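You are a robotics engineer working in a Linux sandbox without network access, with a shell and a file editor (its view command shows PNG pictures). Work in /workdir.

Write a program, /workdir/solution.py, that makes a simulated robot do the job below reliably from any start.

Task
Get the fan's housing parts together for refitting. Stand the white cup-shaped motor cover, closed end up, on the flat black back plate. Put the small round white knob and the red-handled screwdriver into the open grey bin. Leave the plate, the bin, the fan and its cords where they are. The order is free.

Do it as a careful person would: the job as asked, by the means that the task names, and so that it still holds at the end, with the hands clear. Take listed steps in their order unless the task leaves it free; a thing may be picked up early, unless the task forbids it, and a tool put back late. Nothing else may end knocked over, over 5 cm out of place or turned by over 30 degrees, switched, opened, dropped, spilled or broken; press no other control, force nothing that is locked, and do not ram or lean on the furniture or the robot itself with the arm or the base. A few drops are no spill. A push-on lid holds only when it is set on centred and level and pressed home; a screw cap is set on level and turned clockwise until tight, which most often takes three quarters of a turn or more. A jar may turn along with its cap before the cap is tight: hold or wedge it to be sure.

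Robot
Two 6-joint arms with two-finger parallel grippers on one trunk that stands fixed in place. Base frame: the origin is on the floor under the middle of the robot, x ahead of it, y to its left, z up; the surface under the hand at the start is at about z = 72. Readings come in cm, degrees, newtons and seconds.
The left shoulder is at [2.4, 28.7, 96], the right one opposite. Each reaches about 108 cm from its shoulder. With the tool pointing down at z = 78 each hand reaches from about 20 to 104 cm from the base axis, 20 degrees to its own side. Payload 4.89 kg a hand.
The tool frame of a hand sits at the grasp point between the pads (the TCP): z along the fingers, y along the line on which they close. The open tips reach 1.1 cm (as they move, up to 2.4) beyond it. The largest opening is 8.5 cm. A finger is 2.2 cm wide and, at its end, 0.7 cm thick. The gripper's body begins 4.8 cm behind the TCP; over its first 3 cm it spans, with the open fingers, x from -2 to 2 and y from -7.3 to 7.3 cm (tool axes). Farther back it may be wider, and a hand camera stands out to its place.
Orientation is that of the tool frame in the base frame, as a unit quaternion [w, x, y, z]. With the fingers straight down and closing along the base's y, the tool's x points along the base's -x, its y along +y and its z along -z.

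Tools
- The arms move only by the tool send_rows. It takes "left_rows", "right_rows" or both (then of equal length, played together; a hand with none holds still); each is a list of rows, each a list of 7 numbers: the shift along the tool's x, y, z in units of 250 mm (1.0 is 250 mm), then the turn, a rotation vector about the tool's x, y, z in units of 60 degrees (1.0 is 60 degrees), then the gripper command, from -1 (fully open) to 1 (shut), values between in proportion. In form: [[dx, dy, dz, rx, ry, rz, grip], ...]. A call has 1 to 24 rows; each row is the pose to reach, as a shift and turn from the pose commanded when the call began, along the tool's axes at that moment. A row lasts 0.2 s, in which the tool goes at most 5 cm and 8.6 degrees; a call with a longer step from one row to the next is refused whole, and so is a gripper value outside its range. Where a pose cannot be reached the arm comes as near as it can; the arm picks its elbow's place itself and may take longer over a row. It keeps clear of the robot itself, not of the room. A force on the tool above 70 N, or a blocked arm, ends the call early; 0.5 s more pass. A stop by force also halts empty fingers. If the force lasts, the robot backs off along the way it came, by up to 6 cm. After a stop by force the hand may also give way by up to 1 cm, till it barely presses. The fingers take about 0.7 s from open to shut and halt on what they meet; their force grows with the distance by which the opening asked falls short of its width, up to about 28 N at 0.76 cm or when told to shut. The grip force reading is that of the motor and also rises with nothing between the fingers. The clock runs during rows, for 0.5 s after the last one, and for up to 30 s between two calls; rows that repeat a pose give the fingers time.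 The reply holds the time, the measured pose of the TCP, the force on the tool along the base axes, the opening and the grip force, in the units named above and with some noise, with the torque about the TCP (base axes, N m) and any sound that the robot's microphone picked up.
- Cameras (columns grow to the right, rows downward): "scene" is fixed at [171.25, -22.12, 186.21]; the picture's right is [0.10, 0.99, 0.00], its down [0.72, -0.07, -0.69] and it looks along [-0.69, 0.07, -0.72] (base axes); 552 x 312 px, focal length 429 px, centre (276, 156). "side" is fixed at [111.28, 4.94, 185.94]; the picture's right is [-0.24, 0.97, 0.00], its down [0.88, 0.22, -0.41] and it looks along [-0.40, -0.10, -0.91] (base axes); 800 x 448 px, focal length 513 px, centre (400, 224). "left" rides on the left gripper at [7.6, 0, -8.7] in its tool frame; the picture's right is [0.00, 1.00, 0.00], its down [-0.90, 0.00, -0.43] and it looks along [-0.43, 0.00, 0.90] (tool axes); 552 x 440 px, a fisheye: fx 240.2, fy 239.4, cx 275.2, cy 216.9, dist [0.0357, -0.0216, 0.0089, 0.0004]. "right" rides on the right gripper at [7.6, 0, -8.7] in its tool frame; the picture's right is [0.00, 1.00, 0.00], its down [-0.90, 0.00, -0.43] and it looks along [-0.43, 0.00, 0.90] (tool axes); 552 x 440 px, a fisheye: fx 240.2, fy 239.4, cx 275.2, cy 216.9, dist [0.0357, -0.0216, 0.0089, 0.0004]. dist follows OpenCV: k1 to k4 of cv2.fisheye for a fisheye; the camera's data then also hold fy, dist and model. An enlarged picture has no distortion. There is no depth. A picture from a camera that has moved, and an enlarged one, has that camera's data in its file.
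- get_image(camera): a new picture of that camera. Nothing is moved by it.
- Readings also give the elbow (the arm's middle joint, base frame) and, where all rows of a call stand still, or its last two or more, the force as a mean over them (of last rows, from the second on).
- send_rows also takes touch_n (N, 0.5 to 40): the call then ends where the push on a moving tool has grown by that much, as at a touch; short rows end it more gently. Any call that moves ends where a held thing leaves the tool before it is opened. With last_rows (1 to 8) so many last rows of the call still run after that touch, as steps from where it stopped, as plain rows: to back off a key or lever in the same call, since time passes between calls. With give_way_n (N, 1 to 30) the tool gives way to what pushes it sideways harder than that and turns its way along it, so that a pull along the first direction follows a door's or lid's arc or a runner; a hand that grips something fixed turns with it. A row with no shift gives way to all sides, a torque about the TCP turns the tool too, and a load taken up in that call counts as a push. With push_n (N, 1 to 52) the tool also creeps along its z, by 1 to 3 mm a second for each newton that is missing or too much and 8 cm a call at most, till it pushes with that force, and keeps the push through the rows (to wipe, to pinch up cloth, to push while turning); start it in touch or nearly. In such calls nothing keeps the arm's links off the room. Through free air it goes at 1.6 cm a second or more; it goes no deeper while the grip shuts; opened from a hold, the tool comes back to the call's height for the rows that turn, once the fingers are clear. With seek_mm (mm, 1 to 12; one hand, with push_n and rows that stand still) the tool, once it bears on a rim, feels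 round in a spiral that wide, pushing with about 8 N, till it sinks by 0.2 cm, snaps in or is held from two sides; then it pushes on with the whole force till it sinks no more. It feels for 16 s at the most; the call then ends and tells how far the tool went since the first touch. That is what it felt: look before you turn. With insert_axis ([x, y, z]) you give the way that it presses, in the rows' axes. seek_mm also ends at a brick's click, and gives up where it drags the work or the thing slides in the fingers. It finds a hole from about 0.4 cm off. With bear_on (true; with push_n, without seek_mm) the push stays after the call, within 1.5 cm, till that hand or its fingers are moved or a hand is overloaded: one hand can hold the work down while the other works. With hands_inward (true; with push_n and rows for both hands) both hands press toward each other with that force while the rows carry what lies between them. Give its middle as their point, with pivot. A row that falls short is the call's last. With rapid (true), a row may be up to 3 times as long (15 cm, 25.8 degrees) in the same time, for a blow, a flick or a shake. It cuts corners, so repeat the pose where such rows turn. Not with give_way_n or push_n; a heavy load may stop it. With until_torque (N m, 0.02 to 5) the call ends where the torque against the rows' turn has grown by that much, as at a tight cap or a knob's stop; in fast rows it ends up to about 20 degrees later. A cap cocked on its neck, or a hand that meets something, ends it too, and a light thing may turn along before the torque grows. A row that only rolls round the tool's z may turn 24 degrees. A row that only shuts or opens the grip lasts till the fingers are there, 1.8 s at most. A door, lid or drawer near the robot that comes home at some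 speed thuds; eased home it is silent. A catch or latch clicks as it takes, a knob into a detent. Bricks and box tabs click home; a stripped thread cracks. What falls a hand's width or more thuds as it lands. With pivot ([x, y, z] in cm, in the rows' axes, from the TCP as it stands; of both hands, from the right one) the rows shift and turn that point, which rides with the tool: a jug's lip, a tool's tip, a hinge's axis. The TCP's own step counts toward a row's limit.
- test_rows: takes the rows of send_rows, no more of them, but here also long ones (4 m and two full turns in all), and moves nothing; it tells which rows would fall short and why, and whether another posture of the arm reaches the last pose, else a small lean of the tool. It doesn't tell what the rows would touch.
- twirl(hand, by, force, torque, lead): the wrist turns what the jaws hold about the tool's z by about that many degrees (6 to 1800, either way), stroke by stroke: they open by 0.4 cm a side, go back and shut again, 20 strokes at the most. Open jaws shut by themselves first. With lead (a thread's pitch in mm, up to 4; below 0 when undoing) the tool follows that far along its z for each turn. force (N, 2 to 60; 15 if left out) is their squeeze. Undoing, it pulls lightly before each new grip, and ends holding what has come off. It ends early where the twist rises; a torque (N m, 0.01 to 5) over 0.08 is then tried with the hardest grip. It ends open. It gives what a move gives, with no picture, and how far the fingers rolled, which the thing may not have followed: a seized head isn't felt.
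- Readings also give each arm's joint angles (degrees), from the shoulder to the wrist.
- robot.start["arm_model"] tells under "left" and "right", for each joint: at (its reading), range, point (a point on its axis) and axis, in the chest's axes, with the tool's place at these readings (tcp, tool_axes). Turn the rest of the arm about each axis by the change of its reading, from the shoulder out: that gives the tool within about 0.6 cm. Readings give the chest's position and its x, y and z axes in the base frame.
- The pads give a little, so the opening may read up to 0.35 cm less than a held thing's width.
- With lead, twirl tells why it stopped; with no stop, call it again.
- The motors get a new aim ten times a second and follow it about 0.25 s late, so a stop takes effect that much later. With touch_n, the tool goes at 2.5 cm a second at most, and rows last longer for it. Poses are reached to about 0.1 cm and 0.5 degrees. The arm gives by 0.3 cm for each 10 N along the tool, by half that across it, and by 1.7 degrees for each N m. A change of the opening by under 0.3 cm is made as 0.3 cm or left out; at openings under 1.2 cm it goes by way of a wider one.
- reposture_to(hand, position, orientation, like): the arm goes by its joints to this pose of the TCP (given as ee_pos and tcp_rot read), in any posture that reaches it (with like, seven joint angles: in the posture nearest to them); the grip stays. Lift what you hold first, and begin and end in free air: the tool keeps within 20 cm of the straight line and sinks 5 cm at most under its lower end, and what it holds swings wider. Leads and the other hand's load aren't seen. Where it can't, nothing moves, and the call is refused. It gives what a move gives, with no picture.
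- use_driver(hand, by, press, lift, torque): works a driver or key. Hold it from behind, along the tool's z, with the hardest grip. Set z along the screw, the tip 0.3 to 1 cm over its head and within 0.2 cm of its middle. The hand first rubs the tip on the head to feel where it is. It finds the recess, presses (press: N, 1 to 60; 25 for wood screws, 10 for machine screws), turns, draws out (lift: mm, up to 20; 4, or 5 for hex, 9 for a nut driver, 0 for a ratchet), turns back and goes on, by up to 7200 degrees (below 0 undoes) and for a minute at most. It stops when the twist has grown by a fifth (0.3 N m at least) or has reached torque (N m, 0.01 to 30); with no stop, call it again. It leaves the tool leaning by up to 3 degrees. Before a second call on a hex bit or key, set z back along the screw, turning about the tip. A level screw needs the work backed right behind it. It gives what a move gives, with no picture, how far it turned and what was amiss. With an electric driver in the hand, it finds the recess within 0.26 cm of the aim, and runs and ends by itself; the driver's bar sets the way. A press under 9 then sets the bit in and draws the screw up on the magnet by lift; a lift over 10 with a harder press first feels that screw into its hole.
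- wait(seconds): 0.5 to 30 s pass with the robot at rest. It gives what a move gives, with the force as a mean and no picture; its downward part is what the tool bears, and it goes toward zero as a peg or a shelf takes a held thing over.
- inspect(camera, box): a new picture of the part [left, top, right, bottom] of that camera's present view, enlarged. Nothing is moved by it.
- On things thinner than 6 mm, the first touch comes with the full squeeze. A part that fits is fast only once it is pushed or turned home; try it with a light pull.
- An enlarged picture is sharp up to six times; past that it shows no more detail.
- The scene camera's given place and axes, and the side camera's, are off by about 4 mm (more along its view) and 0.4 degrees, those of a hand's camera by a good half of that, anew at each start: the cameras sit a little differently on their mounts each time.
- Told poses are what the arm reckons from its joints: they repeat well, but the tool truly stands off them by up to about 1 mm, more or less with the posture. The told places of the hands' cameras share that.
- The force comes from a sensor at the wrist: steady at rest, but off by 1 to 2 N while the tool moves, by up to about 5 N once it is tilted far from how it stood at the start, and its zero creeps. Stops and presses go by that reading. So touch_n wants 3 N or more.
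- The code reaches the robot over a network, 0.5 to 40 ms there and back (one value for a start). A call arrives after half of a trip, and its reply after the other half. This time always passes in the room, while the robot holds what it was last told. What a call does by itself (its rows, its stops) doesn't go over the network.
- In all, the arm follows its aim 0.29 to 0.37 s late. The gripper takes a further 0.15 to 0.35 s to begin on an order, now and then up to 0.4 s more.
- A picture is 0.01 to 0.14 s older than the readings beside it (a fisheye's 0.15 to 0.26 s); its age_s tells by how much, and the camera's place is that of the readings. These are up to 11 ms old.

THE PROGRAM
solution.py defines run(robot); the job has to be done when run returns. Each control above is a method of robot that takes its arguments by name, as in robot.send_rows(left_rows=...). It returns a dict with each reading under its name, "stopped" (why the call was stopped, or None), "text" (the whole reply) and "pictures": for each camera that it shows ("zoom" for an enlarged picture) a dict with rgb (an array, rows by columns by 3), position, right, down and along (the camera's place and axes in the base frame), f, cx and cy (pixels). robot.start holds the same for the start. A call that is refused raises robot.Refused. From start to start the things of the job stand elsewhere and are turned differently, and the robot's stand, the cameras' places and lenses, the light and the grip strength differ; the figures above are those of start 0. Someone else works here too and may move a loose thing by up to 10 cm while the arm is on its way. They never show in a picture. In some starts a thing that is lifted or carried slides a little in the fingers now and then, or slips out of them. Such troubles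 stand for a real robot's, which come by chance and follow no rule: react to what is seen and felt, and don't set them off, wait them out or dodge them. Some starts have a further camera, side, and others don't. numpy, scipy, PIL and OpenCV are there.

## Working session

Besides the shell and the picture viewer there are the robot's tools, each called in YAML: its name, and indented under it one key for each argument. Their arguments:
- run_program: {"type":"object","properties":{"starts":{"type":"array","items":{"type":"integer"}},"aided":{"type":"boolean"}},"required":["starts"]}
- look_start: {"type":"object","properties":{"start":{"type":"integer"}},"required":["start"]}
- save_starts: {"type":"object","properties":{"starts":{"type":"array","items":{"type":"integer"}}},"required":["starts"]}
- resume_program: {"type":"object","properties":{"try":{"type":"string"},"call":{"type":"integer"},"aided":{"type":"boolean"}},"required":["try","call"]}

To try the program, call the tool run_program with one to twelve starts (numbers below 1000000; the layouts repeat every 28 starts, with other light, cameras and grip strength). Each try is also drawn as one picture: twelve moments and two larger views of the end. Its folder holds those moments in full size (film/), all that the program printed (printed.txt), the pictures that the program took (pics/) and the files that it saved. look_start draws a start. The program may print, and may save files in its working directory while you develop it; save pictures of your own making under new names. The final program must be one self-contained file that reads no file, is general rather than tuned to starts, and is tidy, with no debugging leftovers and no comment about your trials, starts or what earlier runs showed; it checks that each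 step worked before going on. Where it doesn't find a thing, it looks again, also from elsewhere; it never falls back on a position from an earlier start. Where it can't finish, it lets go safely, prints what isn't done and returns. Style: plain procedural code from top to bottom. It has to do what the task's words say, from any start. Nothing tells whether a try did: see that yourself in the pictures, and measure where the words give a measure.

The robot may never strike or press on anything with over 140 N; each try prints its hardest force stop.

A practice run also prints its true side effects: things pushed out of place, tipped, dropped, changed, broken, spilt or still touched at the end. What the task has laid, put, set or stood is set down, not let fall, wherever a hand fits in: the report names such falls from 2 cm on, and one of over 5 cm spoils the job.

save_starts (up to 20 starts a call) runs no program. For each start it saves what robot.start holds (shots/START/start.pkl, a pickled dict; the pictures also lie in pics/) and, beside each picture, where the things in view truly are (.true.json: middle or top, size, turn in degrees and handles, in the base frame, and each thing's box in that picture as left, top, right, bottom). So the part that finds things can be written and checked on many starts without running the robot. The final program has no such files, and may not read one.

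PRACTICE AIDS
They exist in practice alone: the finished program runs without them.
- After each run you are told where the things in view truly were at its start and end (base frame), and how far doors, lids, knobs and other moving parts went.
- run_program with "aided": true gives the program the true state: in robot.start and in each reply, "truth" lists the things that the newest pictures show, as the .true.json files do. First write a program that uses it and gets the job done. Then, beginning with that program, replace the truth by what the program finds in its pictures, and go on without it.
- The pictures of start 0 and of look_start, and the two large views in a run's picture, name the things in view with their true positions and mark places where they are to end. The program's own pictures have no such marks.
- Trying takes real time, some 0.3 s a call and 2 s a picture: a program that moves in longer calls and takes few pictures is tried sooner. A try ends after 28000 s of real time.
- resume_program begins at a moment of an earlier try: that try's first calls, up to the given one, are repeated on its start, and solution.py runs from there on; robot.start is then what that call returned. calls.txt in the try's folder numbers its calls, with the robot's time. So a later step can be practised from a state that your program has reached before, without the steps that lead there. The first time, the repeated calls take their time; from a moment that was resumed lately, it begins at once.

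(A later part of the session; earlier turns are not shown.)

View /workdir/runs/012_start40/film.png

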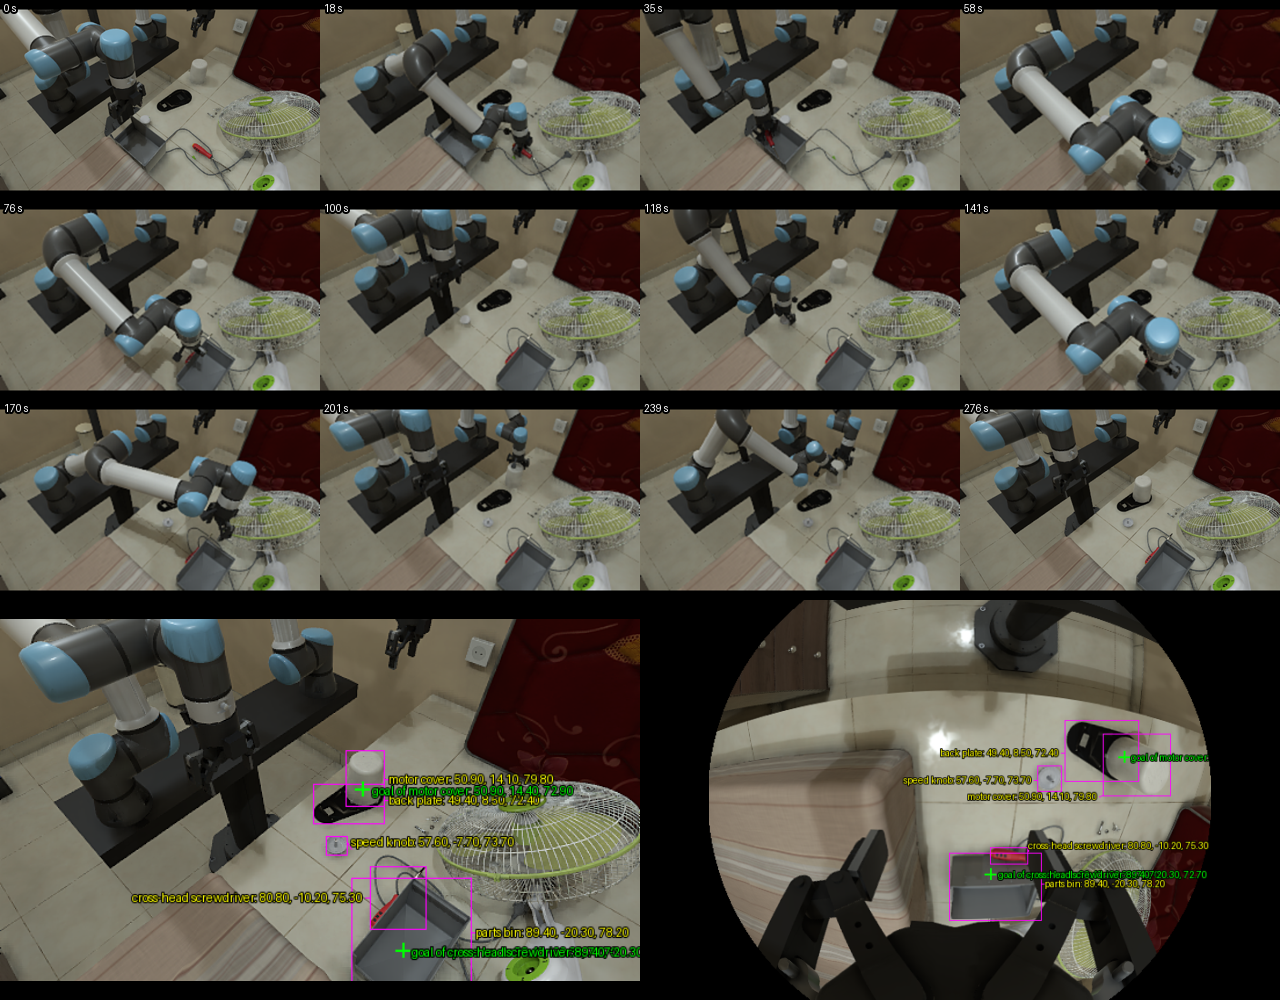

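```bash
cd /workdir && grep -n -A12 'see#.*knob' runs/012_start29/trace.txt | cut -c1-160 | head -64; echo; grep -A40 -m1 'see#.*knob' runs/012_start33/trace.txt | cut -c1-160 | head -30; echo;  grep 'see#.*knob' runs/012_start3[49]/trace.txt | cut -c1-160; tail -42 runs/012_start34/trace.txt | cut -c1-170;  tail -12 runs/012_start39/trace.txt | cut -c1-170; grep -B3 -A3 'left the tool' runs/012_start40/trace.txt
```

```text
31:      see#38 knob [63.1 -37.8 72.8 0.0 0.0] score 0.34 err [3.70 -18.99 0.77 0.00 0.00] 0.0s
32-47.5 bring_to_bin/find R[52.0 -25.9 111.9] F[0.3 0.0 0.3] w8.53 
33:      see#41 knob [59.6 -18.8 72.0 0.0 0.0] score 0.73 err [0.19 -0.02 0.00 0.00 0.00] 0.2s
34-50.9 pick_up/home_in R[59.6 -18.8 92.2] F[0.0 0.0 0.3] w8.53 
35:      see#44 knob [59.5 -18.8 72.0 0.0 0.0] score 0.70 err [0.06 0.01 0.00 0.00 0.00] 0.1s
36-52.6 pick_up/home_in R[59.4 -18.8 82.2] F[0.1 -0.2 0.6] w8.53 
37:      see#47 knob [59.4 -18.7 72.0 0.0 0.0] score 0.61 err [0.02 0.09 0.00 0.00 0.00] 0.1s
38-56.3 bring_to_bin/pick_up R[59.5 -18.7 75.2] F[0.1 -0.2 1.1] w8.53 
39-58.1 pick_up/set_opening R[59.5 -18.7 75.2] F[0.0 0.0 0.8] w6.13 
40-59.7 bring_to_bin/pick_up R[59.5 -18.7 79.3] F[0.0 -0.2 -0.1] w6.13 
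41-61.7 bring_to_bin/pick_up R[59.4 -18.7 92.2] F[-0.1 -0.2 0.2] w6.13 
42-65.1 bring_to_bin/view_bin R[70.7 -39.6 99.0] F[0.4 -0.7 -0.2] w6.13 
43-      see#54 bin [62.8 -39.5 72.0 0.6 4.0] score 0.57 err [0.34 0.23 0.00 -0.44 0.35] 0.4s
44-69.3 bring_to_bin/set_in_bin R[61.3 -37.8 91.2] F[0.1 -0.1 0.0] w6.13 
45-75.6 bring_to_bin/set_in_bin R[61.3 -36.9 77.2] F[-0.4 0.0 0.7] w6.13 
46-77.3 bring_to_bin/set_in_bin R[61.3 -36.7 75.9] F[0.1 0.3 1.7] w6.13 stopped in row 6 (right hand): the force on the tool changed by as much as was asked
47-78.9 set_in_bin/set_opening R[61.3 -36.7 75.9] F[-0.2 0.0 0.2] w7.48 
48-81.3 bring_to_bin/set_in_bin R[61.3 -37.7 91.2] F[-0.5 -0.1 0.2] w7.48 
49-85.1 bring_to_bin/view_bin R[70.9 -39.4 99.0] F[-0.2 -0.1 -0.1] w8.48 
--
51:      see#63 knob [63.3 -37.7 72.8 0.0 0.0] score 0.31 err [2.29 -1.28 2.29 0.00 -41.00] 0.0s
52-87.8 bring_to_bin/find R[51.9 -26.0 112.0] F[-0.3 -0.7 0.3] w8.48 
53:      see#66 knob [61.0 -37.1 72.0 0.0 0.0] score 0.46 err [0.00 -0.69 1.50 0.00 -41.00] 0.2s
54-92.6 pick_up/home_in R[61.0 -37.2 92.2] F[-0.2 0.1 0.8] w8.48 
55:      see#69 knob [61.0 -37.0 72.0 0.0 0.0] score 0.38 err [0.01 -0.64 1.50 0.00 -41.00] 0.1s
56-93.9 back_out/set_opening R[61.0 -37.1 92.2] F[0.0 -0.2 0.4] w8.48 
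57-94.9 back_out/rise R[61.0 -37.1 94.0] F[-0.2 -0.3 0.3] w8.48 
58-99.5 bring_to_bin/view_bin R[70.7 -39.6 99.1] F[-0.2 -0.1 -0.1] w8.48 
59-      see#74 bin [62.8 -39.7 72.0 1.1 2.3] score 0.52 err [0.20 -0.13 0.00 0.06 -1.30] 0.4s
60:      see#75 knob [63.4 -38.3 72.7 0.0 0.0] score 0.27 err [2.41 -1.85 2.17 0.00 -41.00] 0.1s
61-102.1 bring_to_bin/find R[52.0 -25.9 111.9] F[0.2 0.1 0.5] w8.48 
62:      see#78 knob [60.9 -37.1 72.0 0.0 0.0] score 0.45 err [-0.08 -0.70 1.50 0.00 -41.00] 0.2s
63-106.9 pick_up/home_in R[61.0 -37.1 92.2] F[-0.4 -0.1 0.3] w8.48 
64:      see#81 knob [60.9 -37.0 72.0 0.0 0.0] score 0.40 err [-0.14 -0.58 1.50 0.00 -41.00] 0.1s
65-108.2 back_out/set_opening R[61.0 -37.0 92.2] F[-0.3 -0.3 0.3] w8.48 
66-109.2 back_out/rise R[61.0 -37.0 94.0] F[0.3 -0.4 0.0] w8.48 
67-113.8 bring_to_bin/view_bin R[70.8 -39.7 99.0] F[-0.2 -0.3 -0.4] w8.48 
68-      see#86 bin [62.8 -39.7 72.0 0.4 3.2] score 0.56 err [0.24 -0.08 0.00 -0.56 -0.40] 0.4s
69:      see#87 knob [63.1 -37.8 72.8 0.0 0.0] score 0.33 err [2.10 -1.41 2.27 0.00 -41.00] 0.1s
70-116.4 bring_to_bin/find R[51.9 -26.0 112.0] F[0.3 -0.6 0.5] w8.48 
71:      see#90 knob [61.0 -37.1 72.0 0.0 0.0] score 0.44 err [-0.04 -0.66 1.50 0.00 -41.00] 0.2s
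72-121.2 pick_up/home_in R[61.0 -37.0 92.2] F[0.0 -0.2 0.7] w8.48 
73:      see#93 knob [61.0 -36.9 72.0 0.0 0.0] score 0.43 err [0.02 -0.54 1.50 0.00 -41.00] 0.1s
74-123.3 pick_up/home_in R[60.9 -36.6 85.5] F[-0.7 0.1 5.4] w8.61 stopped in row 5 (right hand): the force on the tool passed its limit at 82 N (the readings ar
75-124.5 back_out/set_opening R[60.9 -36.7 85.7] F[0.7 -1.1 2.0] w8.53 
76-126.0 back_out/rise R[60.9 -36.6 93.9] F[0.3 -0.4 0.3] w8.48 
77-130.6 bring_to_bin/view_bin R[70.8 -39.6 99.0] F[-0.4 -0.5 0.1] w8.48 
78-      see#99 bin [63.0 -39.8 72.0 3.3 0.2] score 0.52 err [0.19 -0.27 0.00 0.31 -3.40] 0.4s
79:      see#100 knob [62.0 -37.5 72.4 0.0 0.0] score 0.32 err [1.05 -1.21 2.02 0.00 -43.00] 0.1s
80-133.2 bring_to_plate/park R[48.0 -29.9 111.9] F[0.1 -0.1 0.7] w8.48 
81-134.4 bring_to_plate/find L[52.0 26.0 112.0] F[0.1 0.9 0.1] w8.53 
82-      see#104 motor cover [63.5 34.3 72.0 0.0 0.0] score 0.61 err [-0.10 -0.33 0.00 0.00 0.00] 0.3s
83-135.8 bring_to_plate/find L[52.0 26.0 112.0] F[0.3 0.3 -0.7] w8.53 
84-      see#107 back plate [47.6 5.9 72.0 198.6 0.0] score 0.83 err [0.05 -0.17 0.00 -0.38 0.00] 0.3s
85-137.3 bring_to_plate/park L[47.9 30.0 112.0] F[0.3 -0.6 -0.6] w8.53 
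86-140.3 bring_to_plate/view_plate R[58.4 7.8 100.9] F[0.1 -0.7 0.5] w8.48 
87-      see#111 back plate [47.7 6.0 72.0 198.8 0.0] score 0.88 err [0.13 0.02 0.00 -0.19 0.00] 0.1s
88-143.5 bring_to_plate/park R[47.9 -30.0 112.1] F[-0.4 0.1 0.2] w8.48 
89-146.7 slide_cover/home_in L[64.9 39.7 99.5] F[-0.5 0.0 -0.2] w8.53 
90-      see#115 motor cover [63.6 34.3 72.0 0.0 0.0] score 0.73 err [-0.02 -0.30 0.00 0.00 0.00] 0.2s
91-148.2 slide_cover/home_in L[65.0 39.7 91.5] F[-0.3 0.3 -0.3] w8.53 

      see#38 knob [57.8 -43.9 72.8 0.0 0.0] score 0.41 err [10.71 -13.00 0.77 0.00 0.00] 0.0s
51.8 bring_to_bin/find R[51.9 -26.0 112.0] F[0.2 0.2 0.1] w8.48 
      see#41 knob [46.6 -30.5 72.0 0.0 0.0] score 0.59 err [-0.53 0.41 0.00 0.00 0.00] 0.2s
55.4 pick_up/home_in R[46.7 -30.6 92.2] F[-0.2 0.3 0.8] w8.48 
      see#44 knob [47.0 -31.0 72.0 0.0 0.0] score 0.75 err [-0.06 -0.15 0.00 0.00 0.00] 0.1s
57.2 pick_up/home_in R[47.0 -31.0 82.2] F[-0.1 -0.1 0.8] w8.48 
      see#47 knob [47.1 -30.8 72.0 0.0 0.0] score 0.64 err [-0.01 0.05 0.00 0.00 0.00] 0.3s
61.1 bring_to_bin/pick_up R[47.1 -30.9 75.2] F[0.2 0.2 0.5] w8.48 
63.5 pick_up/set_opening R[47.1 -30.9 75.2] F[0.2 0.4 0.7] w0.0 
65.2 back_out/set_opening R[47.1 -30.9 75.2] F[0.2 0.1 0.6] w1.27 
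67.9 bring_to_bin/back_out R[47.1 -30.9 92.1] F[-0.1 -0.1 -0.6] w1.27 
69.0 back_out/rise R[47.1 -30.9 94.1] F[-0.3 -0.1 -0.3] w1.27 
72.5 bring_to_bin/view_bin R[65.7 -44.6 99.0] F[-0.1 0.6 -0.2] w8.52 
      see#55 bin [57.6 -44.8 72.0 1.1 3.2] score 0.56 err [0.20 -0.22 0.00 0.06 -0.35] 0.4s
      see#56 knob [58.1 -44.0 72.8 0.0 0.0] score 0.39 err [10.35 -20.05 0.78 0.00 -180.00] 0.1s
75.2 bring_to_bin/find R[52.0 -25.9 112.0] F[-0.1 0.1 0.0] w8.52 
      see#59 knob [47.7 -24.2 72.0 0.0 0.0] score 0.80 err [0.01 -0.28 0.00 0.00 -180.00] 0.2s
78.8 pick_up/home_in R[47.7 -24.3 92.2] F[0.1 0.0 0.6] w8.52 
      see#62 knob [47.7 -23.6 72.0 0.0 0.0] score 0.50 err [0.01 0.26 0.00 0.00 -180.00] 0.1s
80.7 pick_up/home_in R[47.6 -23.6 82.2] F[0.0 0.5 0.5] w8.52 
      see#65 knob [47.6 -22.9 72.0 0.0 0.0] score 0.61 err [-0.12 1.01 0.00 0.00 -180.00] 0.1s
82.0 pick_up/home_in R[47.6 -22.9 82.2] F[-0.1 0.2 0.5] w8.52 
      see#68 knob [47.7 -22.8 72.0 0.0 0.0] score 0.60 err [0.03 1.06 0.00 0.00 -180.00] 0.1s
85.8 bring_to_bin/pick_up R[47.7 -22.9 75.2] F[-0.3 0.4 0.6] w8.52 
88.5 pick_up/set_opening R[47.8 -22.8 75.5] F[1.0 0.2 9.0] w0.88 
90.7 back_out/set_opening R[47.8 -22.8 75.5] F[0.1 0.6 0.7] w2.16 
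93.4 bring_to_bin/back_out R[47.7 -22.8 91.9] F[-0.3 -0.1 0.1] w2.16 
94.5 back_out/rise R[47.6 -22.8 94.0] F[-0.5 0.5 -0.3] w2.16 
98.0 bring_to_bin/view_bin R[65.5 -44.8 99.1] F[-0.6 0.0 0.5] w8.48 
      see#76 bin [57.6 -44.8 72.0 1.2 3.1] score 0.58 err [0.15 -0.23 0.00 0.25 -0.45] 0.4s

runs/012_start34/trace.txt:      see#38 knob [68.2 -33.9 72.8 0.0 0.0] score 0.33 err [-1.39 -11.35 0.81 0.00 0.00] 0.0s
runs/012_start34/trace.txt:      see#41 knob [69.2 -22.5 72.0 0.0 0.0] score 0.74 err [-0.36 0.05 0.00 0.00 0.00] 0.2s
runs/012_start34/trace.txt:      see#44 knob [69.6 -22.5 72.0 0.0 0.0] score 0.74 err [0.01 -0.04 0.00 0.00 0.00] 0.1s
runs/012_start34/trace.txt:      see#47 knob [69.6 -22.5 72.0 0.0 0.0] score 0.59 err [0.01 0.05 0.00 0.00 0.00] 0.1s
runs/012_start34/trace.txt:      see#63 knob [65.0 -32.8 72.5 0.0 0.0] score 0.34 err [-0.90 -0.69 2.41 0.00 -42.00] 0.0s
runs/012_start34/trace.txt:      see#66 knob [82.1 -24.2 72.0 0.0 0.0] score 0.43 err [16.15 7.95 1.90 0.00 -42.00] 0.2s
runs/012_start34/trace.txt:      see#69 knob [79.0 -20.2 72.0 0.0 0.0] score 0.36 err [13.08 11.94 1.90 0.00 -42.00] 0.1s
runs/012_start34/trace.txt:      see#75 knob [65.1 -32.7 72.6 0.0 0.0] score 0.35 err [-0.79 -0.60 2.52 0.00 -42.00] 0.1s
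runs/012_start34/trace.txt:      see#78 knob [65.7 -32.5 72.0 0.0 0.0] score 0.42 err [-0.16 -0.44 1.90 0.00 -42.00] 0.2s
runs/012_start34/trace.txt:      see#81 knob [65.7 -32.5 72.0 0.0 0.0] score 0.29 err [-0.23 -0.38 1.90 0.00 -42.00] 0.1s
runs/012_start34/trace.txt:      see#87 knob [65.2 -32.7 72.7 0.0 0.0] score 0.37 err [-0.72 -0.60 2.56 0.00 -42.00] 0.1s
runs/012_start34/trace.txt:      see#90 knob [82.1 -24.2 72.0 0.0 0.0] score 0.44 err [16.24 7.95 1.90 0.00 -42.00] 0.2s
runs/012_start34/trace.txt:      see#93 knob [79.0 -20.1 72.0 0.0 0.0] score 0.37 err [13.10 11.97 1.90 0.00 -42.00] 0.1s
runs/012_start34/trace.txt:      see#99 knob [65.1 -32.8 72.5 0.0 0.0] score 0.40 err [-0.84 -0.70 2.38 0.00 -42.00] 0.0s
runs/012_start39/trace.txt:      see#71 knob [63.5 -28.9 72.8 0.0 0.0] score 0.24 err [9.69 -24.43 0.81 0.00 0.00] 0.0s
runs/012_start39/trace.txt:      see#74 knob [53.5 -4.6 72.0 0.0 0.0] score 0.75 err [-0.30 -0.12 0.00 0.00 0.00] 0.2s
runs/012_start39/trace.txt:      see#77 knob [53.8 -4.5 72.0 0.0 0.0] score 0.72 err [-0.04 -0.04 0.00 0.00 0.00] 0.1s
runs/012_start39/trace.txt:      see#80 knob [53.9 -4.6 72.0 0.0 0.0] score 0.73 err [0.09 -0.05 0.00 0.00 0.00] 0.1s
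runs/012_start39/trace.txt:      see#96 knob [64.2 -29.6 72.6 0.0 0.0] score 0.26 err [3.55 -3.48 2.13 0.00 -42.00] 0.0s
runs/012_start39/trace.txt:      see#99 knob [60.3 -26.7 72.0 0.0 0.0] score 0.44 err [-0.34 -0.59 1.50 0.00 -42.00] 0.2s
runs/012_start39/trace.txt:      see#102 knob [60.2 -26.5 72.0 0.0 0.0] score 0.38 err [-0.36 -0.39 1.50 0.00 -42.00] 0.1s
runs/012_start39/trace.txt:      see#108 knob [60.6 -27.1 72.6 0.0 0.0] score 0.27 err [0.05 -1.04 2.06 0.00 -42.00] 0.0s
runs/012_start39/trace.txt:      see#111 knob [60.4 -26.8 72.0 0.0 0.0] score 0.43 err [-0.19 -0.71 1.50 0.00 -42.00] 0.2s
runs/012_start39/trace.txt:      see#114 knob [51.5 -18.9 72.0 0.0 0.0] score 0.36 err [-9.10 7.15 1.50 0.00 -42.00] 0.1s
runs/012_start39/trace.txt:      see#120 knob [60.8 -27.1 72.5 0.0 0.0] score 0.28 err [0.15 -1.03 2.02 0.00 -42.00] 0.0s
runs/012_start39/trace.txt:      see#123 knob [60.3 -26.8 72.0 0.0 0.0] score 0.45 err [-0.29 -0.71 1.50 0.00 -42.00] 0.2s
runs/012_start39/trace.txt:      see#126 knob [51.6 -18.9 72.0 0.0 0.0] score 0.38 err [-9.02 7.20 1.50 0.00 -42.00] 0.1s
runs/012_start39/trace.txt:      see#132 knob [60.7 -27.1 72.5 0.0 0.0] score 0.28 err [0.10 -1.02 2.01 0.00 -42.00] 0.0s
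      see#192 motor cover [70.5 5.6 72.0 0.0 0.0] score 0.49 err [0.05 0.03 -0.60 0.00 0.00] 0.4s
263.7 bring_to_plate/find L[52.0 26.1 112.0] F[0.2 -0.7 -0.2] w8.53 
      see#195 back plate [70.5 5.7 72.0 349.8 0.0] score 0.34 err [-0.06 -0.01 0.00 -0.25 0.00] 0.4s
266.0 bring_to_plate/find L[50.0 8.0 112.0] F[0.5 0.4 -0.2] w8.53 
      see#198 back plate [56.7 6.0 72.0 188.8 0.0] score 0.20 err [-13.90 0.25 0.00 -161.25 0.00] 0.4s
269.2 bring_to_plate/find L[55.9 40.1 110.0] F[-0.2 -0.6 -0.7] w8.53 
      see#201 back plate [31.7 21.1 72.0 21.2 0.0] score 0.25 err [-38.87 15.34 0.00 31.19 0.00] 0.4s
271.8 bring_to_plate/find L[44.0 22.0 103.9] F[0.4 0.6 -0.8] w8.53 
      see#204 back plate [70.5 5.6 72.0 349.3 0.0] score 0.43 err [-0.07 -0.19 0.00 -0.69 0.00] 0.4s
273.9 bring_to_plate/park L[48.0 30.0 112.0] F[0.3 -0.4 -0.4] w8.53 
277.0 bring_to_plate/view_plate R[69.4 6.7 100.9] F[-0.3 -0.7 -0.6] w8.47 
      see#208 back plate [70.3 5.8 72.0 350.1 0.0] score 0.60 err [-0.21 0.03 0.00 0.12 0.00] 0.1s
281.1 run/bring_to_plate R[66.7 -16.0 101.0] F[0.0 -0.4 1.9] w8.47 
284.8 carry_cover/home_in L[71.4 11.0 99.4] F[0.2 -0.4 -1.0] w8.53 
      see#212 motor cover [70.2 5.3 72.0 0.0 0.0] score 0.55 err [-0.20 -0.34 -0.60 0.00 0.00] 0.2s
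287.4 bring_to_plate/carry_cover L[71.1 10.6 91.5] F[0.6 -0.6 -0.4] w8.53 R[69.1 -0.7 91.4] F[-0.2 -1.0 1.6] w8.47 
      see#216 motor cover [70.1 5.3 72.0 0.0 0.0] score 0.30 err [-0.28 -0.26 -0.60 0.00 0.00] 0.4s
289.2 bring_to_plate/release_cover L[71.2 10.6 94.0] F[0.4 -1.3 -2.0] w8.53 R[69.2 -0.7 94.0] F[0.1 -1.0 1.1] w8.47 
293.1 bring_to_plate/park R[47.9 -29.9 112.1] F[-0.6 0.2 -0.4] w8.47 
296.8 bring_to_plate/find L[51.9 25.9 111.9] F[0.5 -0.5 -0.7] w8.53 
      see#221 motor cover [41.5 3.9 72.0 0.0 0.0] score 0.29 err [-28.90 -1.72 -0.60 0.00 0.00] 0.4s
299.1 bring_to_plate/find L[49.9 8.1 112.1] F[0.7 0.1 -0.7] w8.53 
      see#224 motor cover [70.5 5.5 72.0 0.0 0.0] score 0.39 err [0.06 -0.14 -0.60 0.00 0.00] 0.4s
301.5 bring_to_plate/find L[51.9 26.0 112.0] F[0.3 -1.1 -0.3] w8.53 
      see#227 back plate [56.9 5.9 72.0 188.6 0.0] score 0.21 err [-13.63 0.13 0.00 -161.38 0.00] 0.4s
303.8 bring_to_plate/find L[50.0 8.0 112.0] F[0.2 0.3 -0.9] w8.53 
      see#230 back plate [56.8 5.8 72.0 188.7 0.0] score 0.21 err [-13.78 0.08 0.00 -161.31 0.00] 0.4s
306.9 bring_to_plate/find L[55.9 40.1 110.0] F[0.2 -0.7 -0.5] w8.53 
      see#233 back plate [28.1 23.0 72.0 36.5 0.0] score 0.27 err [-42.42 17.29 0.00 46.50 0.00] 0.4s
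309.4 bring_to_plate/find L[44.0 22.0 104.0] F[0.3 0.3 -0.3] w8.53 
      see#236 back plate [70.5 5.6 72.0 349.2 0.0] score 0.45 err [-0.02 -0.17 0.00 -0.81 0.00] 0.4s
311.4 bring_to_plate/park L[48.0 30.0 111.9] F[-0.1 -0.6 -0.5] w8.53 
314.5 bring_to_plate/view_plate R[69.5 6.8 101.0] F[-0.6 -0.2 -0.2] w8.47 
      see#240 back plate [70.4 5.7 72.0 349.6 0.0] score 0.59 err [-0.20 -0.05 0.00 -0.38 0.00] 0.1s
318.6 run/bring_to_plate R[66.7 -16.2 101.1] F[0.0 -0.3 1.6] w8.47 
322.3 carry_cover/home_in L[71.3 10.7 99.5] F[0.3 -0.4 -0.8] w8.53 
      see#244 motor cover [70.2 5.3 72.0 0.0 0.0] score 0.58 err [-0.20 -0.34 -0.60 0.00 0.00] 0.2s
324.8 bring_to_plate/carry_cover L[71.1 10.6 91.5] F[0.2 -0.7 -0.9] w8.53 R[69.2 -0.7 91.4] F[-0.1 -1.0 1.7] w8.47 
      see#248 motor cover [70.2 5.4 72.0 0.0 0.0] score 0.30 err [-0.20 -0.15 -0.60 0.00 0.00] 0.3s
326.5 bring_to_plate/release_cover L[71.1 10.6 94.0] F[0.2 0.0 -1.7] w8.53 R[69.2 -0.7 94.0] F[-0.3 -0.7 1.1] w8.47 
330.4 run/park L[48.1 30.0 112.2] F[0.7 -0.3 -0.8] w8.53 
334.3 run/park R[47.9 -30.0 112.0] F[-0.8 0.1 0.0] w8.47 
211.2 bring_to_plate/view_plate R[67.1 14.3 102.1] F[-0.9 0.4 -0.7] w8.5 
212.2 bring_to_plate/release_cover L[48.0 30.0 112.0] F[0.0 0.4 0.3] w8.5 R[67.1 14.2 102.1] F[-0.7 0.6 -0.8] w8.5 
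215.9 bring_to_plate/park R[47.9 -30.0 112.0] F[-0.3 0.8 0.0] w8.5 
217.2 bring_to_plate/find L[52.0 26.0 112.0] F[-0.3 0.1 0.2] w8.5 
      see#166 motor cover [53.4 49.4 72.0 0.0 0.0] score 0.72 err [-0.26 -0.20 0.00 0.00 0.00] 0.4s
218.6 bring_to_plate/find L[52.0 26.0 112.0] F[0.0 0.0 -0.3] w8.5 
      see#169 back plate [62.7 12.8 72.0 256.3 0.0] score 0.84 err [-0.12 -0.25 0.00 0.31 0.00] 0.4s
220.4 bring_to_plate/park L[48.0 30.0 112.0] F[0.2 -0.4 0.1] w8.5 
223.9 bring_to_plate/view_plate R[67.3 14.0 101.8] F[-0.4 -0.2 -1.0] w8.5 
225.0 bring_to_plate/release_cover L[48.0 29.9 112.0] F[0.1 -0.2 0.3] w8.5 R[67.3 14.0 101.8] F[-0.4 0.3 -1.1] w8.5 
226.0 run/park L[48.0 29.9 112.0] F[0.0 -0.2 0.0] w8.5 
229.7 run/park R[48.0 -30.0 111.9] F[0.2 0.7 -0.6] w8.5 
119.9 pick_up/set_opening R[47.1 -15.6 75.2] F[0.5 0.0 0.3] w6.16 
121.8 bring_to_bin/pick_up R[47.2 -15.5 79.2] F[0.8 -0.4 0.0] w6.16 
123.9 bring_to_bin/pick_up R[47.2 -15.6 92.2] F[0.5 0.2 0.2] w6.16 
126.1 bring_to_bin/view_bin R[57.4 -14.7 93.9] F[-0.1 -0.2 0.3] w0.0 stopped in row 6 (right hand): the held thing left the tool
127.8 back_out/set_opening R[57.4 -14.7 93.8] F[-0.5 -0.1 0.6] w1.3 
131.9 bring_to_bin/view_bin R[87.2 -12.2 98.7] F[-0.3 -0.7 0.1] w8.53 
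133.2 back_out/set_opening R[87.1 -12.2 98.7] F[-0.2 -0.4 0.0] w8.53 
```

```bash
cd /workdir && ls && cat src/a_head.py src/b_see.py
```

```text
__pycache__
dev
pics
runs
shots
solution.py
src
start0
"""Stand the motor cover on the back plate; put the knob and the screwdriver into the bin.

The right hand carries the screwdriver and the knob.  The cover is wider than the jaws open,
so the left hand slides it up to the plate and both hands lift it between their open fingers.
Things are found by matching their outlines in the hand cameras' pictures.
Lengths are in cm, angles in degrees, forces in N, all in the base frame.
"""
import math

import cv2
import numpy as np
from scipy.spatial.transform import Rotation

TABLE = 72.0
UP = np.array([0.0, 0.0, 1.0])
FINGERS_DOWN = np.diag([-1.0, 1.0, -1.0])
FULL_OPENING = 8.5
HANDS = ("left", "right")
ATTEMPTS = 4

CLEAR_HEIGHT = 94.0
PARKED = {"left": (48.0, 30.0, 112.0), "right": (48.0, -30.0, 112.0)}
LOOKOUTS = {"left": [(52, 26, 112, 0), (50, 8, 112, 0), (56, 40, 110, -8), (44, 22, 104, 5), (60, 16, 106, -12)],
            "right": [(52, -26, 112, 0), (66, -24, 108, 12), (50, -10, 110, 0), (50, -42, 112, 0), (62, -20, 102, -12)]}

HOLD_AZIMUTH, HOLD_HEIGHT, SQUEEZE = 80.0, 11.5, 12.0


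# ---------------------------------------------------------------- geometry

def turn(axis, angle):
    return Rotation.from_rotvec(np.asarray(axis, float) * angle, degrees=True).as_matrix()


def heading(angle):
    angle = np.radians(angle)
    return np.stack([np.cos(angle), np.sin(angle), np.zeros_like(angle)], -1)


def bearing(vector):
    return math.degrees(math.atan2(vector[1], vector[0]))


def wrap(angle):
    return (angle + 180.0) % 360.0 - 180.0


def at_height(place, z):
    return np.array([place[0], place[1], z], float)


def apart(a, b):
    return math.hypot(a[0] - b[0], a[1] - b[1])


def normalised(vectors):
    return vectors / (np.linalg.norm(vectors, axis=-1, keepdims=True) + 1e-9)


# ---------------------------------------------------------------- pictures

def bend(view, angle):
    k = view["dist"]
    square = angle * angle
    return angle * (1 + square * (k[0] + square * (k[1] + square * (k[2] + square * k[3]))))


def project(view, points):
    """Pixel columns and rows of points in space."""
    axes = np.stack([view["right"], view["down"], view["along"]], 1)
    x, y, z = np.moveaxis((points - view["position"]) @ axes, -1, 0)
    if view.get("model") == "fisheye":
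        radius = np.hypot(x, y) + 1e-9
        scale = bend(view, np.arctan2(radius, z)) / radius
    else:
        scale = 1.0 / np.maximum(z, 0.1)
    return view["cx"] + view["f"] * x * scale, view["cy"] + view.get("fy", view["f"]) * y * scale


def pixel_rays(view):
    """The direction in space of every pixel."""
    rows, columns = np.indices(view["rgb"].shape[:2])
    x = (columns - view["cx"]) / view["f"]
    y = (rows - view["cy"]) / view.get("fy", view["f"])
    z = np.ones_like(x)
    if view.get("model") == "fisheye":
        radius = np.hypot(x, y) + 1e-9
        angles = np.linspace(0.0, 1.8, 200)
        z = radius / np.tan(np.interp(radius, bend(view, angles), angles))
    axes = np.stack([view["right"], view["down"], view["along"]])
    return normalised(np.stack([x, y, z], -1) @ axes)


def make_view(picture, tcp, axes, opening):
    """A hand camera's picture with the mask of its free pixels and its colour classes."""
    view = dict(picture, edges={})
    view["rays"] = pixel_rays(view)
    eye = axes.T @ (view["position"] - tcp)
    rays = view["rays"] @ axes
    free = view["rays"] @ view["along"] > 0.44
    for face in (1.3, 0.0, -1.3):
        depth = (face - eye[0]) / np.minimum(rays[..., 0], -1e-3)
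        side = np.abs(eye[1] + depth * rays[..., 1]) - opening / 2
        ahead = eye[2] + depth * rays[..., 2] - fingertip_reach(opening)
        finger = (ahead < 0.4) & (side > -0.4 + 0.4 * np.minimum(ahead + 3.5, 0)) & (side < 1.2 - 0.5 * ahead)
        free &= ~(finger | ((ahead < -5.0) & (side < 6.0)))
    view["free"] = free.astype(np.float32)
    colour = cv2.GaussianBlur(view["rgb"].astype(np.float32), (0, 0), 1.2)
    grey = colour.mean(2)
    red, green, blue = np.moveaxis(colour / colour[free & (grey >= np.percentile(grey[free], 70))].mean(0), -1, 0)
    tone = (red + green + blue) / 3
    view["red"] = (red > 1.9 * np.maximum(green, blue) + 0.03).astype(np.float32)
    view["black"] = (tone < 0.27).astype(np.float32) * (1 - view["red"])
    view["grey"] = ((tone > 0.12) & (tone < 0.85) & (red < 1.25 * blue)).astype(np.float32)
    view["white"] = ((tone > 0.33) & (red < 1.7 * blue)).astype(np.float32)
    return view


def fingertip_reach(opening):
    """How far the tips stand out beyond the TCP."""
    return float(np.interp(opening, [0.0, 3.1, 6.2, 8.5], [2.4, 2.15, 1.7, 1.1]))


def edge_field(view, blur):
    """Edge direction (as a doubled angle) times distinctness, so that faint edges count fully."""
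    blur = max(1.0, round(blur * 2) / 2)
    if blur not in view["edges"]:
        red, green, blue = np.moveaxis(view["rgb"].astype(np.float32), -1, 0)
        xx = yy = xy = 0.0
        for layer in (red + green + blue, red - green, red + green - 2 * blue):
            layer = cv2.GaussianBlur(layer, (0, 0), blur)
            gx, gy = cv2.Sobel(layer, -1, 1, 0), cv2.Sobel(layer, -1, 0, 1)
            noise = np.percentile((gx * gx + gy * gy)[view["free"] > 0], 40) + 4.0 / blur ** 2
            xx, yy, xy = xx + gx * gx / noise, yy + gy * gy / noise, xy + gx * gy / noise
        size = 2 * round(blur) + 1
        strongest = cv2.dilate(xx + yy, np.ones((size, size), np.uint8)) + 12.0
        view["edges"][blur] = np.dstack([(xx - yy) / strongest, 2 * xy / strongest]) * view["free"][..., None]
    return view["edges"][blur]


def sample(layer, columns, rows):
    return cv2.remap(layer, columns.astype(np.float32), rows.astype(np.float32), cv2.INTER_LINEAR)


# ---------------------------------------------------------------- shapes
# An outline is an array of rows (point, direction, thickness) in the thing's own frame, running
# counterclockwise seen from above.  Its silhouette lies that thickness outside each point.

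def arc(x, radius, z, start, end, count, thickness=0.0):
    angles = start + (end - start) * (np.arange(count) + 0.5) / count
    return np.c_[radius * heading(angles) + [x, 0, z], heading(angles + 90), np.full(count, thickness)]


def line(start, end, count, thickness=0.0):
    points = np.linspace(start, end, 2 * count + 1)[1::2]
    return np.c_[points, np.tile(normalised(np.subtract(end, start, dtype=float)), (count, 1)), np.zeros(count) + thickness]


def patch(xs, ys, z):
    return np.array([[x, y, z] for x in xs for y in ys], float)


def polyline(corners, counts):
    return np.vstack([line(a, b, count) for a, b, count in zip(corners, corners[1:], counts)])


def plate_outline():
    side = 90 + math.degrees(math.asin((PLATE_WIDE - PLATE_NARROW) / PLATE_LENGTH))
    a, b = PLATE_WIDE * heading(side), PLATE_NARROW * heading(side) - [PLATE_LENGTH, 0, 0]
    return np.vstack([arc(0, PLATE_WIDE, 0, -side, side, 20), line(a, b, 10),
                      arc(-PLATE_LENGTH, PLATE_NARROW, 0, side, 360 - side, 12), line(b * [1, -1, 1], a * [1, -1, 1], 10)])


def screwdriver_outline():
    profile = [(-5.1, 1.4), (-3.5, 1.58), (-1.0, 1.55), (1.0, 1.3), (3.0, 0.97), (4.4, 1.0)]
    parts = [arc(-5.15, 0.0, 0, 110, 250, 10, 0.9), arc(4.3, 0.0, -0.2, -50, 50, 4, 0.9),
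             line([6, 0, -0.3], [15, 0, -0.8], 6, 0.3), line([15, 0, -0.8], [6, 0, -0.3], 6, 0.3)]
    for (x0, r0), (x1, r1) in zip(profile, profile[1:]):
        radii = np.linspace(r0, r1, 7)[1::2]
        parts += [line([x0, 0, 0], [x1, 0, 0], 3, radii), line([x1, 0, 0], [x0, 0, 0], 3, radii[::-1])]
    return np.vstack(parts)


def pad_outline():
    corners = np.array([[1, 5.05, 0.2], [1, 5.05, 1], [1, 4.25, 1], [-1, 4.25, 1], [-1, 4.25, -2.6]])
    return np.vstack([polyline(corners * [1, side, 1], (3, 6, 8, 10)) for side in (1, -1)])


def bin_outline():
    rim = [[x, y, BIN_HEIGHT] for x, y in ((-11.8, -6.4), (-11.8, -7.4), (11.5, -7.4), (11.5, 7.4), (-11.8, 7.4), (-11.8, 6.4))]
    floor = [[x, y, BIN_FLOOR] for x, y in ((-11.0, -6.9), (9.65, -6.9), (9.65, 6.9), (-11.0, 6.9), (-11.0, -6.9))]
    return np.vstack([polyline(rim, (3, 16, 14, 16, 3)), polyline(floor, (10, 8, 10, 8)),
                      line([-11.85, 6.4, 6.4], [-11.85, -6.4, 6.4], 10)])


PLATE_WIDE, PLATE_NARROW, PLATE_LENGTH, PLATE_SEAT = 6.75, 4.4, 14.5, 0.5
BIN_HALF_LENGTH, BIN_HALF_WIDTH, BIN_HEIGHT, BIN_FLOOR = 11.75, 7.5, 12.6, 0.4
COVER_HEIGHT, COVER_FOOT = 14.6, 6.3

# A pose is (x, y, z, yaw, roll).  The origins: the foot of the knob, the cover and the bin, the
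# middle of the plate's wide end, and the place on the screwdriver's handle where it is gripped.
KNOB = dict(name="knob", colour="white", z=TABLE, yaws=[0], steps=[1, 1, 0, 0, 0], least=0.4,
            outline=arc(0, 2.75, 2.65, 0, 360, 48, 0.35), inside=patch([-1.4, 0, 1.4], [-1.4, 0, 1.4], 3.5))
COVER = dict(name="motor cover", colour="white", z=TABLE, yaws=[0], steps=[1, 1, 0, 0, 0], least=0.35, wall=(5.25, 5.9),
             outline=arc(0, 4.0, 13.3, 0, 360, 64, 1.1), inside=patch([-2.8, 0, 2.8], [-2.8, 0, 2.8], COVER_HEIGHT))
PLATE = dict(name="back plate", colour="black", z=TABLE, yaws=range(0, 360, 6), steps=[1, 1, 0, 5, 0], least=0.4,
             outline=plate_outline(), inside=patch([-10, -7, -4, 0, 4], [-3.5, 0, 3.5], 0.6))
SCREWDRIVER = dict(name="screwdriver", colour="red", z=TABLE + 1.55, yaws=range(0, 360, 9), steps=[1, 1, 0, 8, 0], least=0.35,
                   outline=screwdriver_outline(), inside=patch([-4, -2, 0, 2, 4], [0], 0.4))
BIN = dict(name="bin", colour="grey", z=TABLE, yaws=range(-84, 90, 6), steps=[1, 1, 0, 5, 4], least=0.35,
           outline=bin_outline(), inside=patch([-6, -2, 2, 6, 9], [-4, 0, 4], 8))
KNOB.update(width=6.15, approach=FULL_OPENING, load=np.vstack([patch([-3.2, 3.2], [-3.2, 3.2], z) for z in (-0.5, 2.0)]))
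SCREWDRIVER.update(width=3.1, approach=5.2, load=np.vstack([patch([x], [-1.8, 1.8], z) for x, z in ((6.8, -1.5), (6.0, 1.0), (-6.0, 3.0))]))
PADS = dict(colour="free", steps=[1, 1, 1, 0, 0], outline=pad_outline(), inside=patch([0], [-4.25, 4.25], -1))


def placed(poses, points, shift=True):
    """Points of a thing's own frame at each of the poses; a rolled bin rests on its low edge."""
    yaw, roll = np.radians(poses[:, 3:4]), np.radians(poses[:, 4:5])
    y = points[:, 1] * np.cos(roll) - points[:, 2] * np.sin(roll)
    z = points[:, 1] * np.sin(roll) + points[:, 2] * np.cos(roll)
    world = np.stack([points[:, 0] * np.cos(yaw) - y * np.sin(yaw), points[:, 0] * np.sin(yaw) + y * np.cos(yaw), z], -1)
    if shift:
        world += poses[:, None, :3] + 6.7 * np.abs(np.sin(roll))[..., None] * UP
    return world


def silhouette(shape, poses, eye):
    points = placed(poses, shape["outline"][:, :3])
    directions = placed(poses, shape["outline"][:, 3:6], shift=False)
    points += shape["outline"][:, 6:] * normalised(np.cross(directions, eye - points))
    if "wall" in shape:
        # Seen from the side, a cup's wall and foot take the place of the near part of its top edge.
        top, foot = shape["wall"]
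        level = (eye - poses[:, :3]) * [1, 1, 0]
        distance = np.linalg.norm(level, axis=1)[:, None]
        facing = np.degrees(np.arctan2(level[:, 1:2], level[:, :1]))
        edge = top - (foot - top) * (eye[2] - poses[:, 2:3] - 13.5) / 13.0
        half = np.degrees(np.arccos(np.clip(edge / (distance + 1e-6), -1, 1)))
        angles = np.degrees(np.arctan2(shape["outline"][:, 1], shape["outline"][:, 0]))
        share = wrap(angles - facing) / (half + 1e-6)
        near = (np.abs(share) < 1) & (distance > 9)
        on_wall = (np.abs(share) > 0.25)[..., None]
        height = (0.5 + 13.0 * np.clip((np.abs(share) - 0.25) / 0.75, 0, 1))[..., None]
        outward = heading(facing + half * np.clip(share / 0.25, -1, 1))
        wall = poses[:, None, :3] + (foot + (top - foot) * (height - 0.5) / 13.0) * outward + height * UP
        along = np.where(on_wall, UP + outward * (top - foot) / 13.0, np.cross(UP, outward))
        points, directions = np.where(near[..., None], wall, points), np.where(near[..., None], along, directions)
    return points, directions


def colour_match(shape, views, poses):
    points = placed(poses, shape["inside"])
    good = seen = 0.0
    for view in views:
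        pixels = project(view, points)
        free = sample(view["free"], *pixels)
        good, seen = good + (sample(view[shape["colour"]], *pixels) * free).sum(1), seen + free.sum(1)
    return good / np.maximum(seen, 0.5 * len(shape["inside"]))


def match(shape, views, poses, slack):
    """How well the pictures show the shape at each pose, from 0 to 1, within about slack cm."""
    good = seen = 0.0
    for view in views:
        points, directions = silhouette(shape, poses, view["position"])
        columns, rows = project(view, points)
        ahead = project(view, points + 0.05 * directions)
        doubled = 2 * np.arctan2(ahead[0] - columns, rows - ahead[1])
        distance = np.linalg.norm(np.median(points[:, 0], 0) - view["position"])
        field = sample(edge_field(view, slack * view["f"] / distance), columns, rows)
        good = good + (field[..., 0] * np.cos(doubled) + field[..., 1] * np.sin(doubled)).mean(1)
        seen = seen + sample(view["free"], columns, rows).mean(1)
    return good / np.maximum(seen, 0.7 * len(views)) * colour_match(shape, views, poses)


def refine(shape, views, pose, slack):
    """Climb from a pose to the best match near it."""
    choices = [[0, -step, step] if step else [0] for step in shape["steps"]]
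    moves = np.stack(np.meshgrid(*choices, indexing="ij"), -1).reshape(-1, 5)
    for size in (slack, slack / 2, slack / 4):
        for _ in range(12):
            scores = match(shape, views, pose + size * moves, slack)
            pose = pose + size * moves[scores.argmax()]
            if scores.argmax() == 0:
                break
    return pose, float(scores.max())


def search(shape, views, low, high, z=None, slack=0.15):
    """The best pose of the shape between two corners of the table, and how well it matches."""
    spacing = 1.0 if shape["steps"][3] else 0.5
    grid = [np.arange(low[0], high[0], spacing), np.arange(low[1], high[1], spacing), [z or shape["z"]], shape["yaws"], [0]]
    poses = np.stack(np.meshgrid(*grid, indexing="ij"), -1).reshape(-1, 5)
    colours = np.concatenate([colour_match(shape, views, part) for part in np.array_split(poses, 1 + len(poses) // 20000)])
    poses = poses[colours >= max(0.4, 0.75 * colours.max())]
    if not len(poses):
        return None, 0.0
    scores = np.concatenate([match(shape, views, part, 0.6 * spacing) for part in np.array_split(poses, 1 + len(poses) // 4000)])
    fits = []
    for _ in range(8):
        pose = poses[scores.argmax()]
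        scores[(np.hypot(*(poses - pose)[:, :2].T) < 2.0) & (np.abs(wrap(poses[:, 3] - pose[3])) < 20)] = -1
        fits.append(refine(shape, views, refine(shape, views, pose, 0.35)[0], slack))
    return max(fits, key=lambda fit: fit[1])



def camera_shift(picture, tcp, axes):
    """How far a hand camera sits off its stated place, in the tool frame, judged by the open pads."""
    view = dict(picture, edges={}, free=np.ones(picture["rgb"].shape[:2], np.float32))
    view.update({key: axes.T @ picture[key] for key in ("right", "down", "along")}, position=axes.T @ (picture["position"] - tcp))
    steps = np.arange(-1.0, 1.01, 0.1)
    poses = np.stack(np.meshgrid(steps, steps, steps, [0], [0], indexing="ij"), -1).reshape(-1, 5)
    pose, score = refine(PADS, [view], poses[match(PADS, [view], poses, 0.08).argmax()], 0.04)
    return -pose[:3] if score > 0.4 else np.zeros(3)
```

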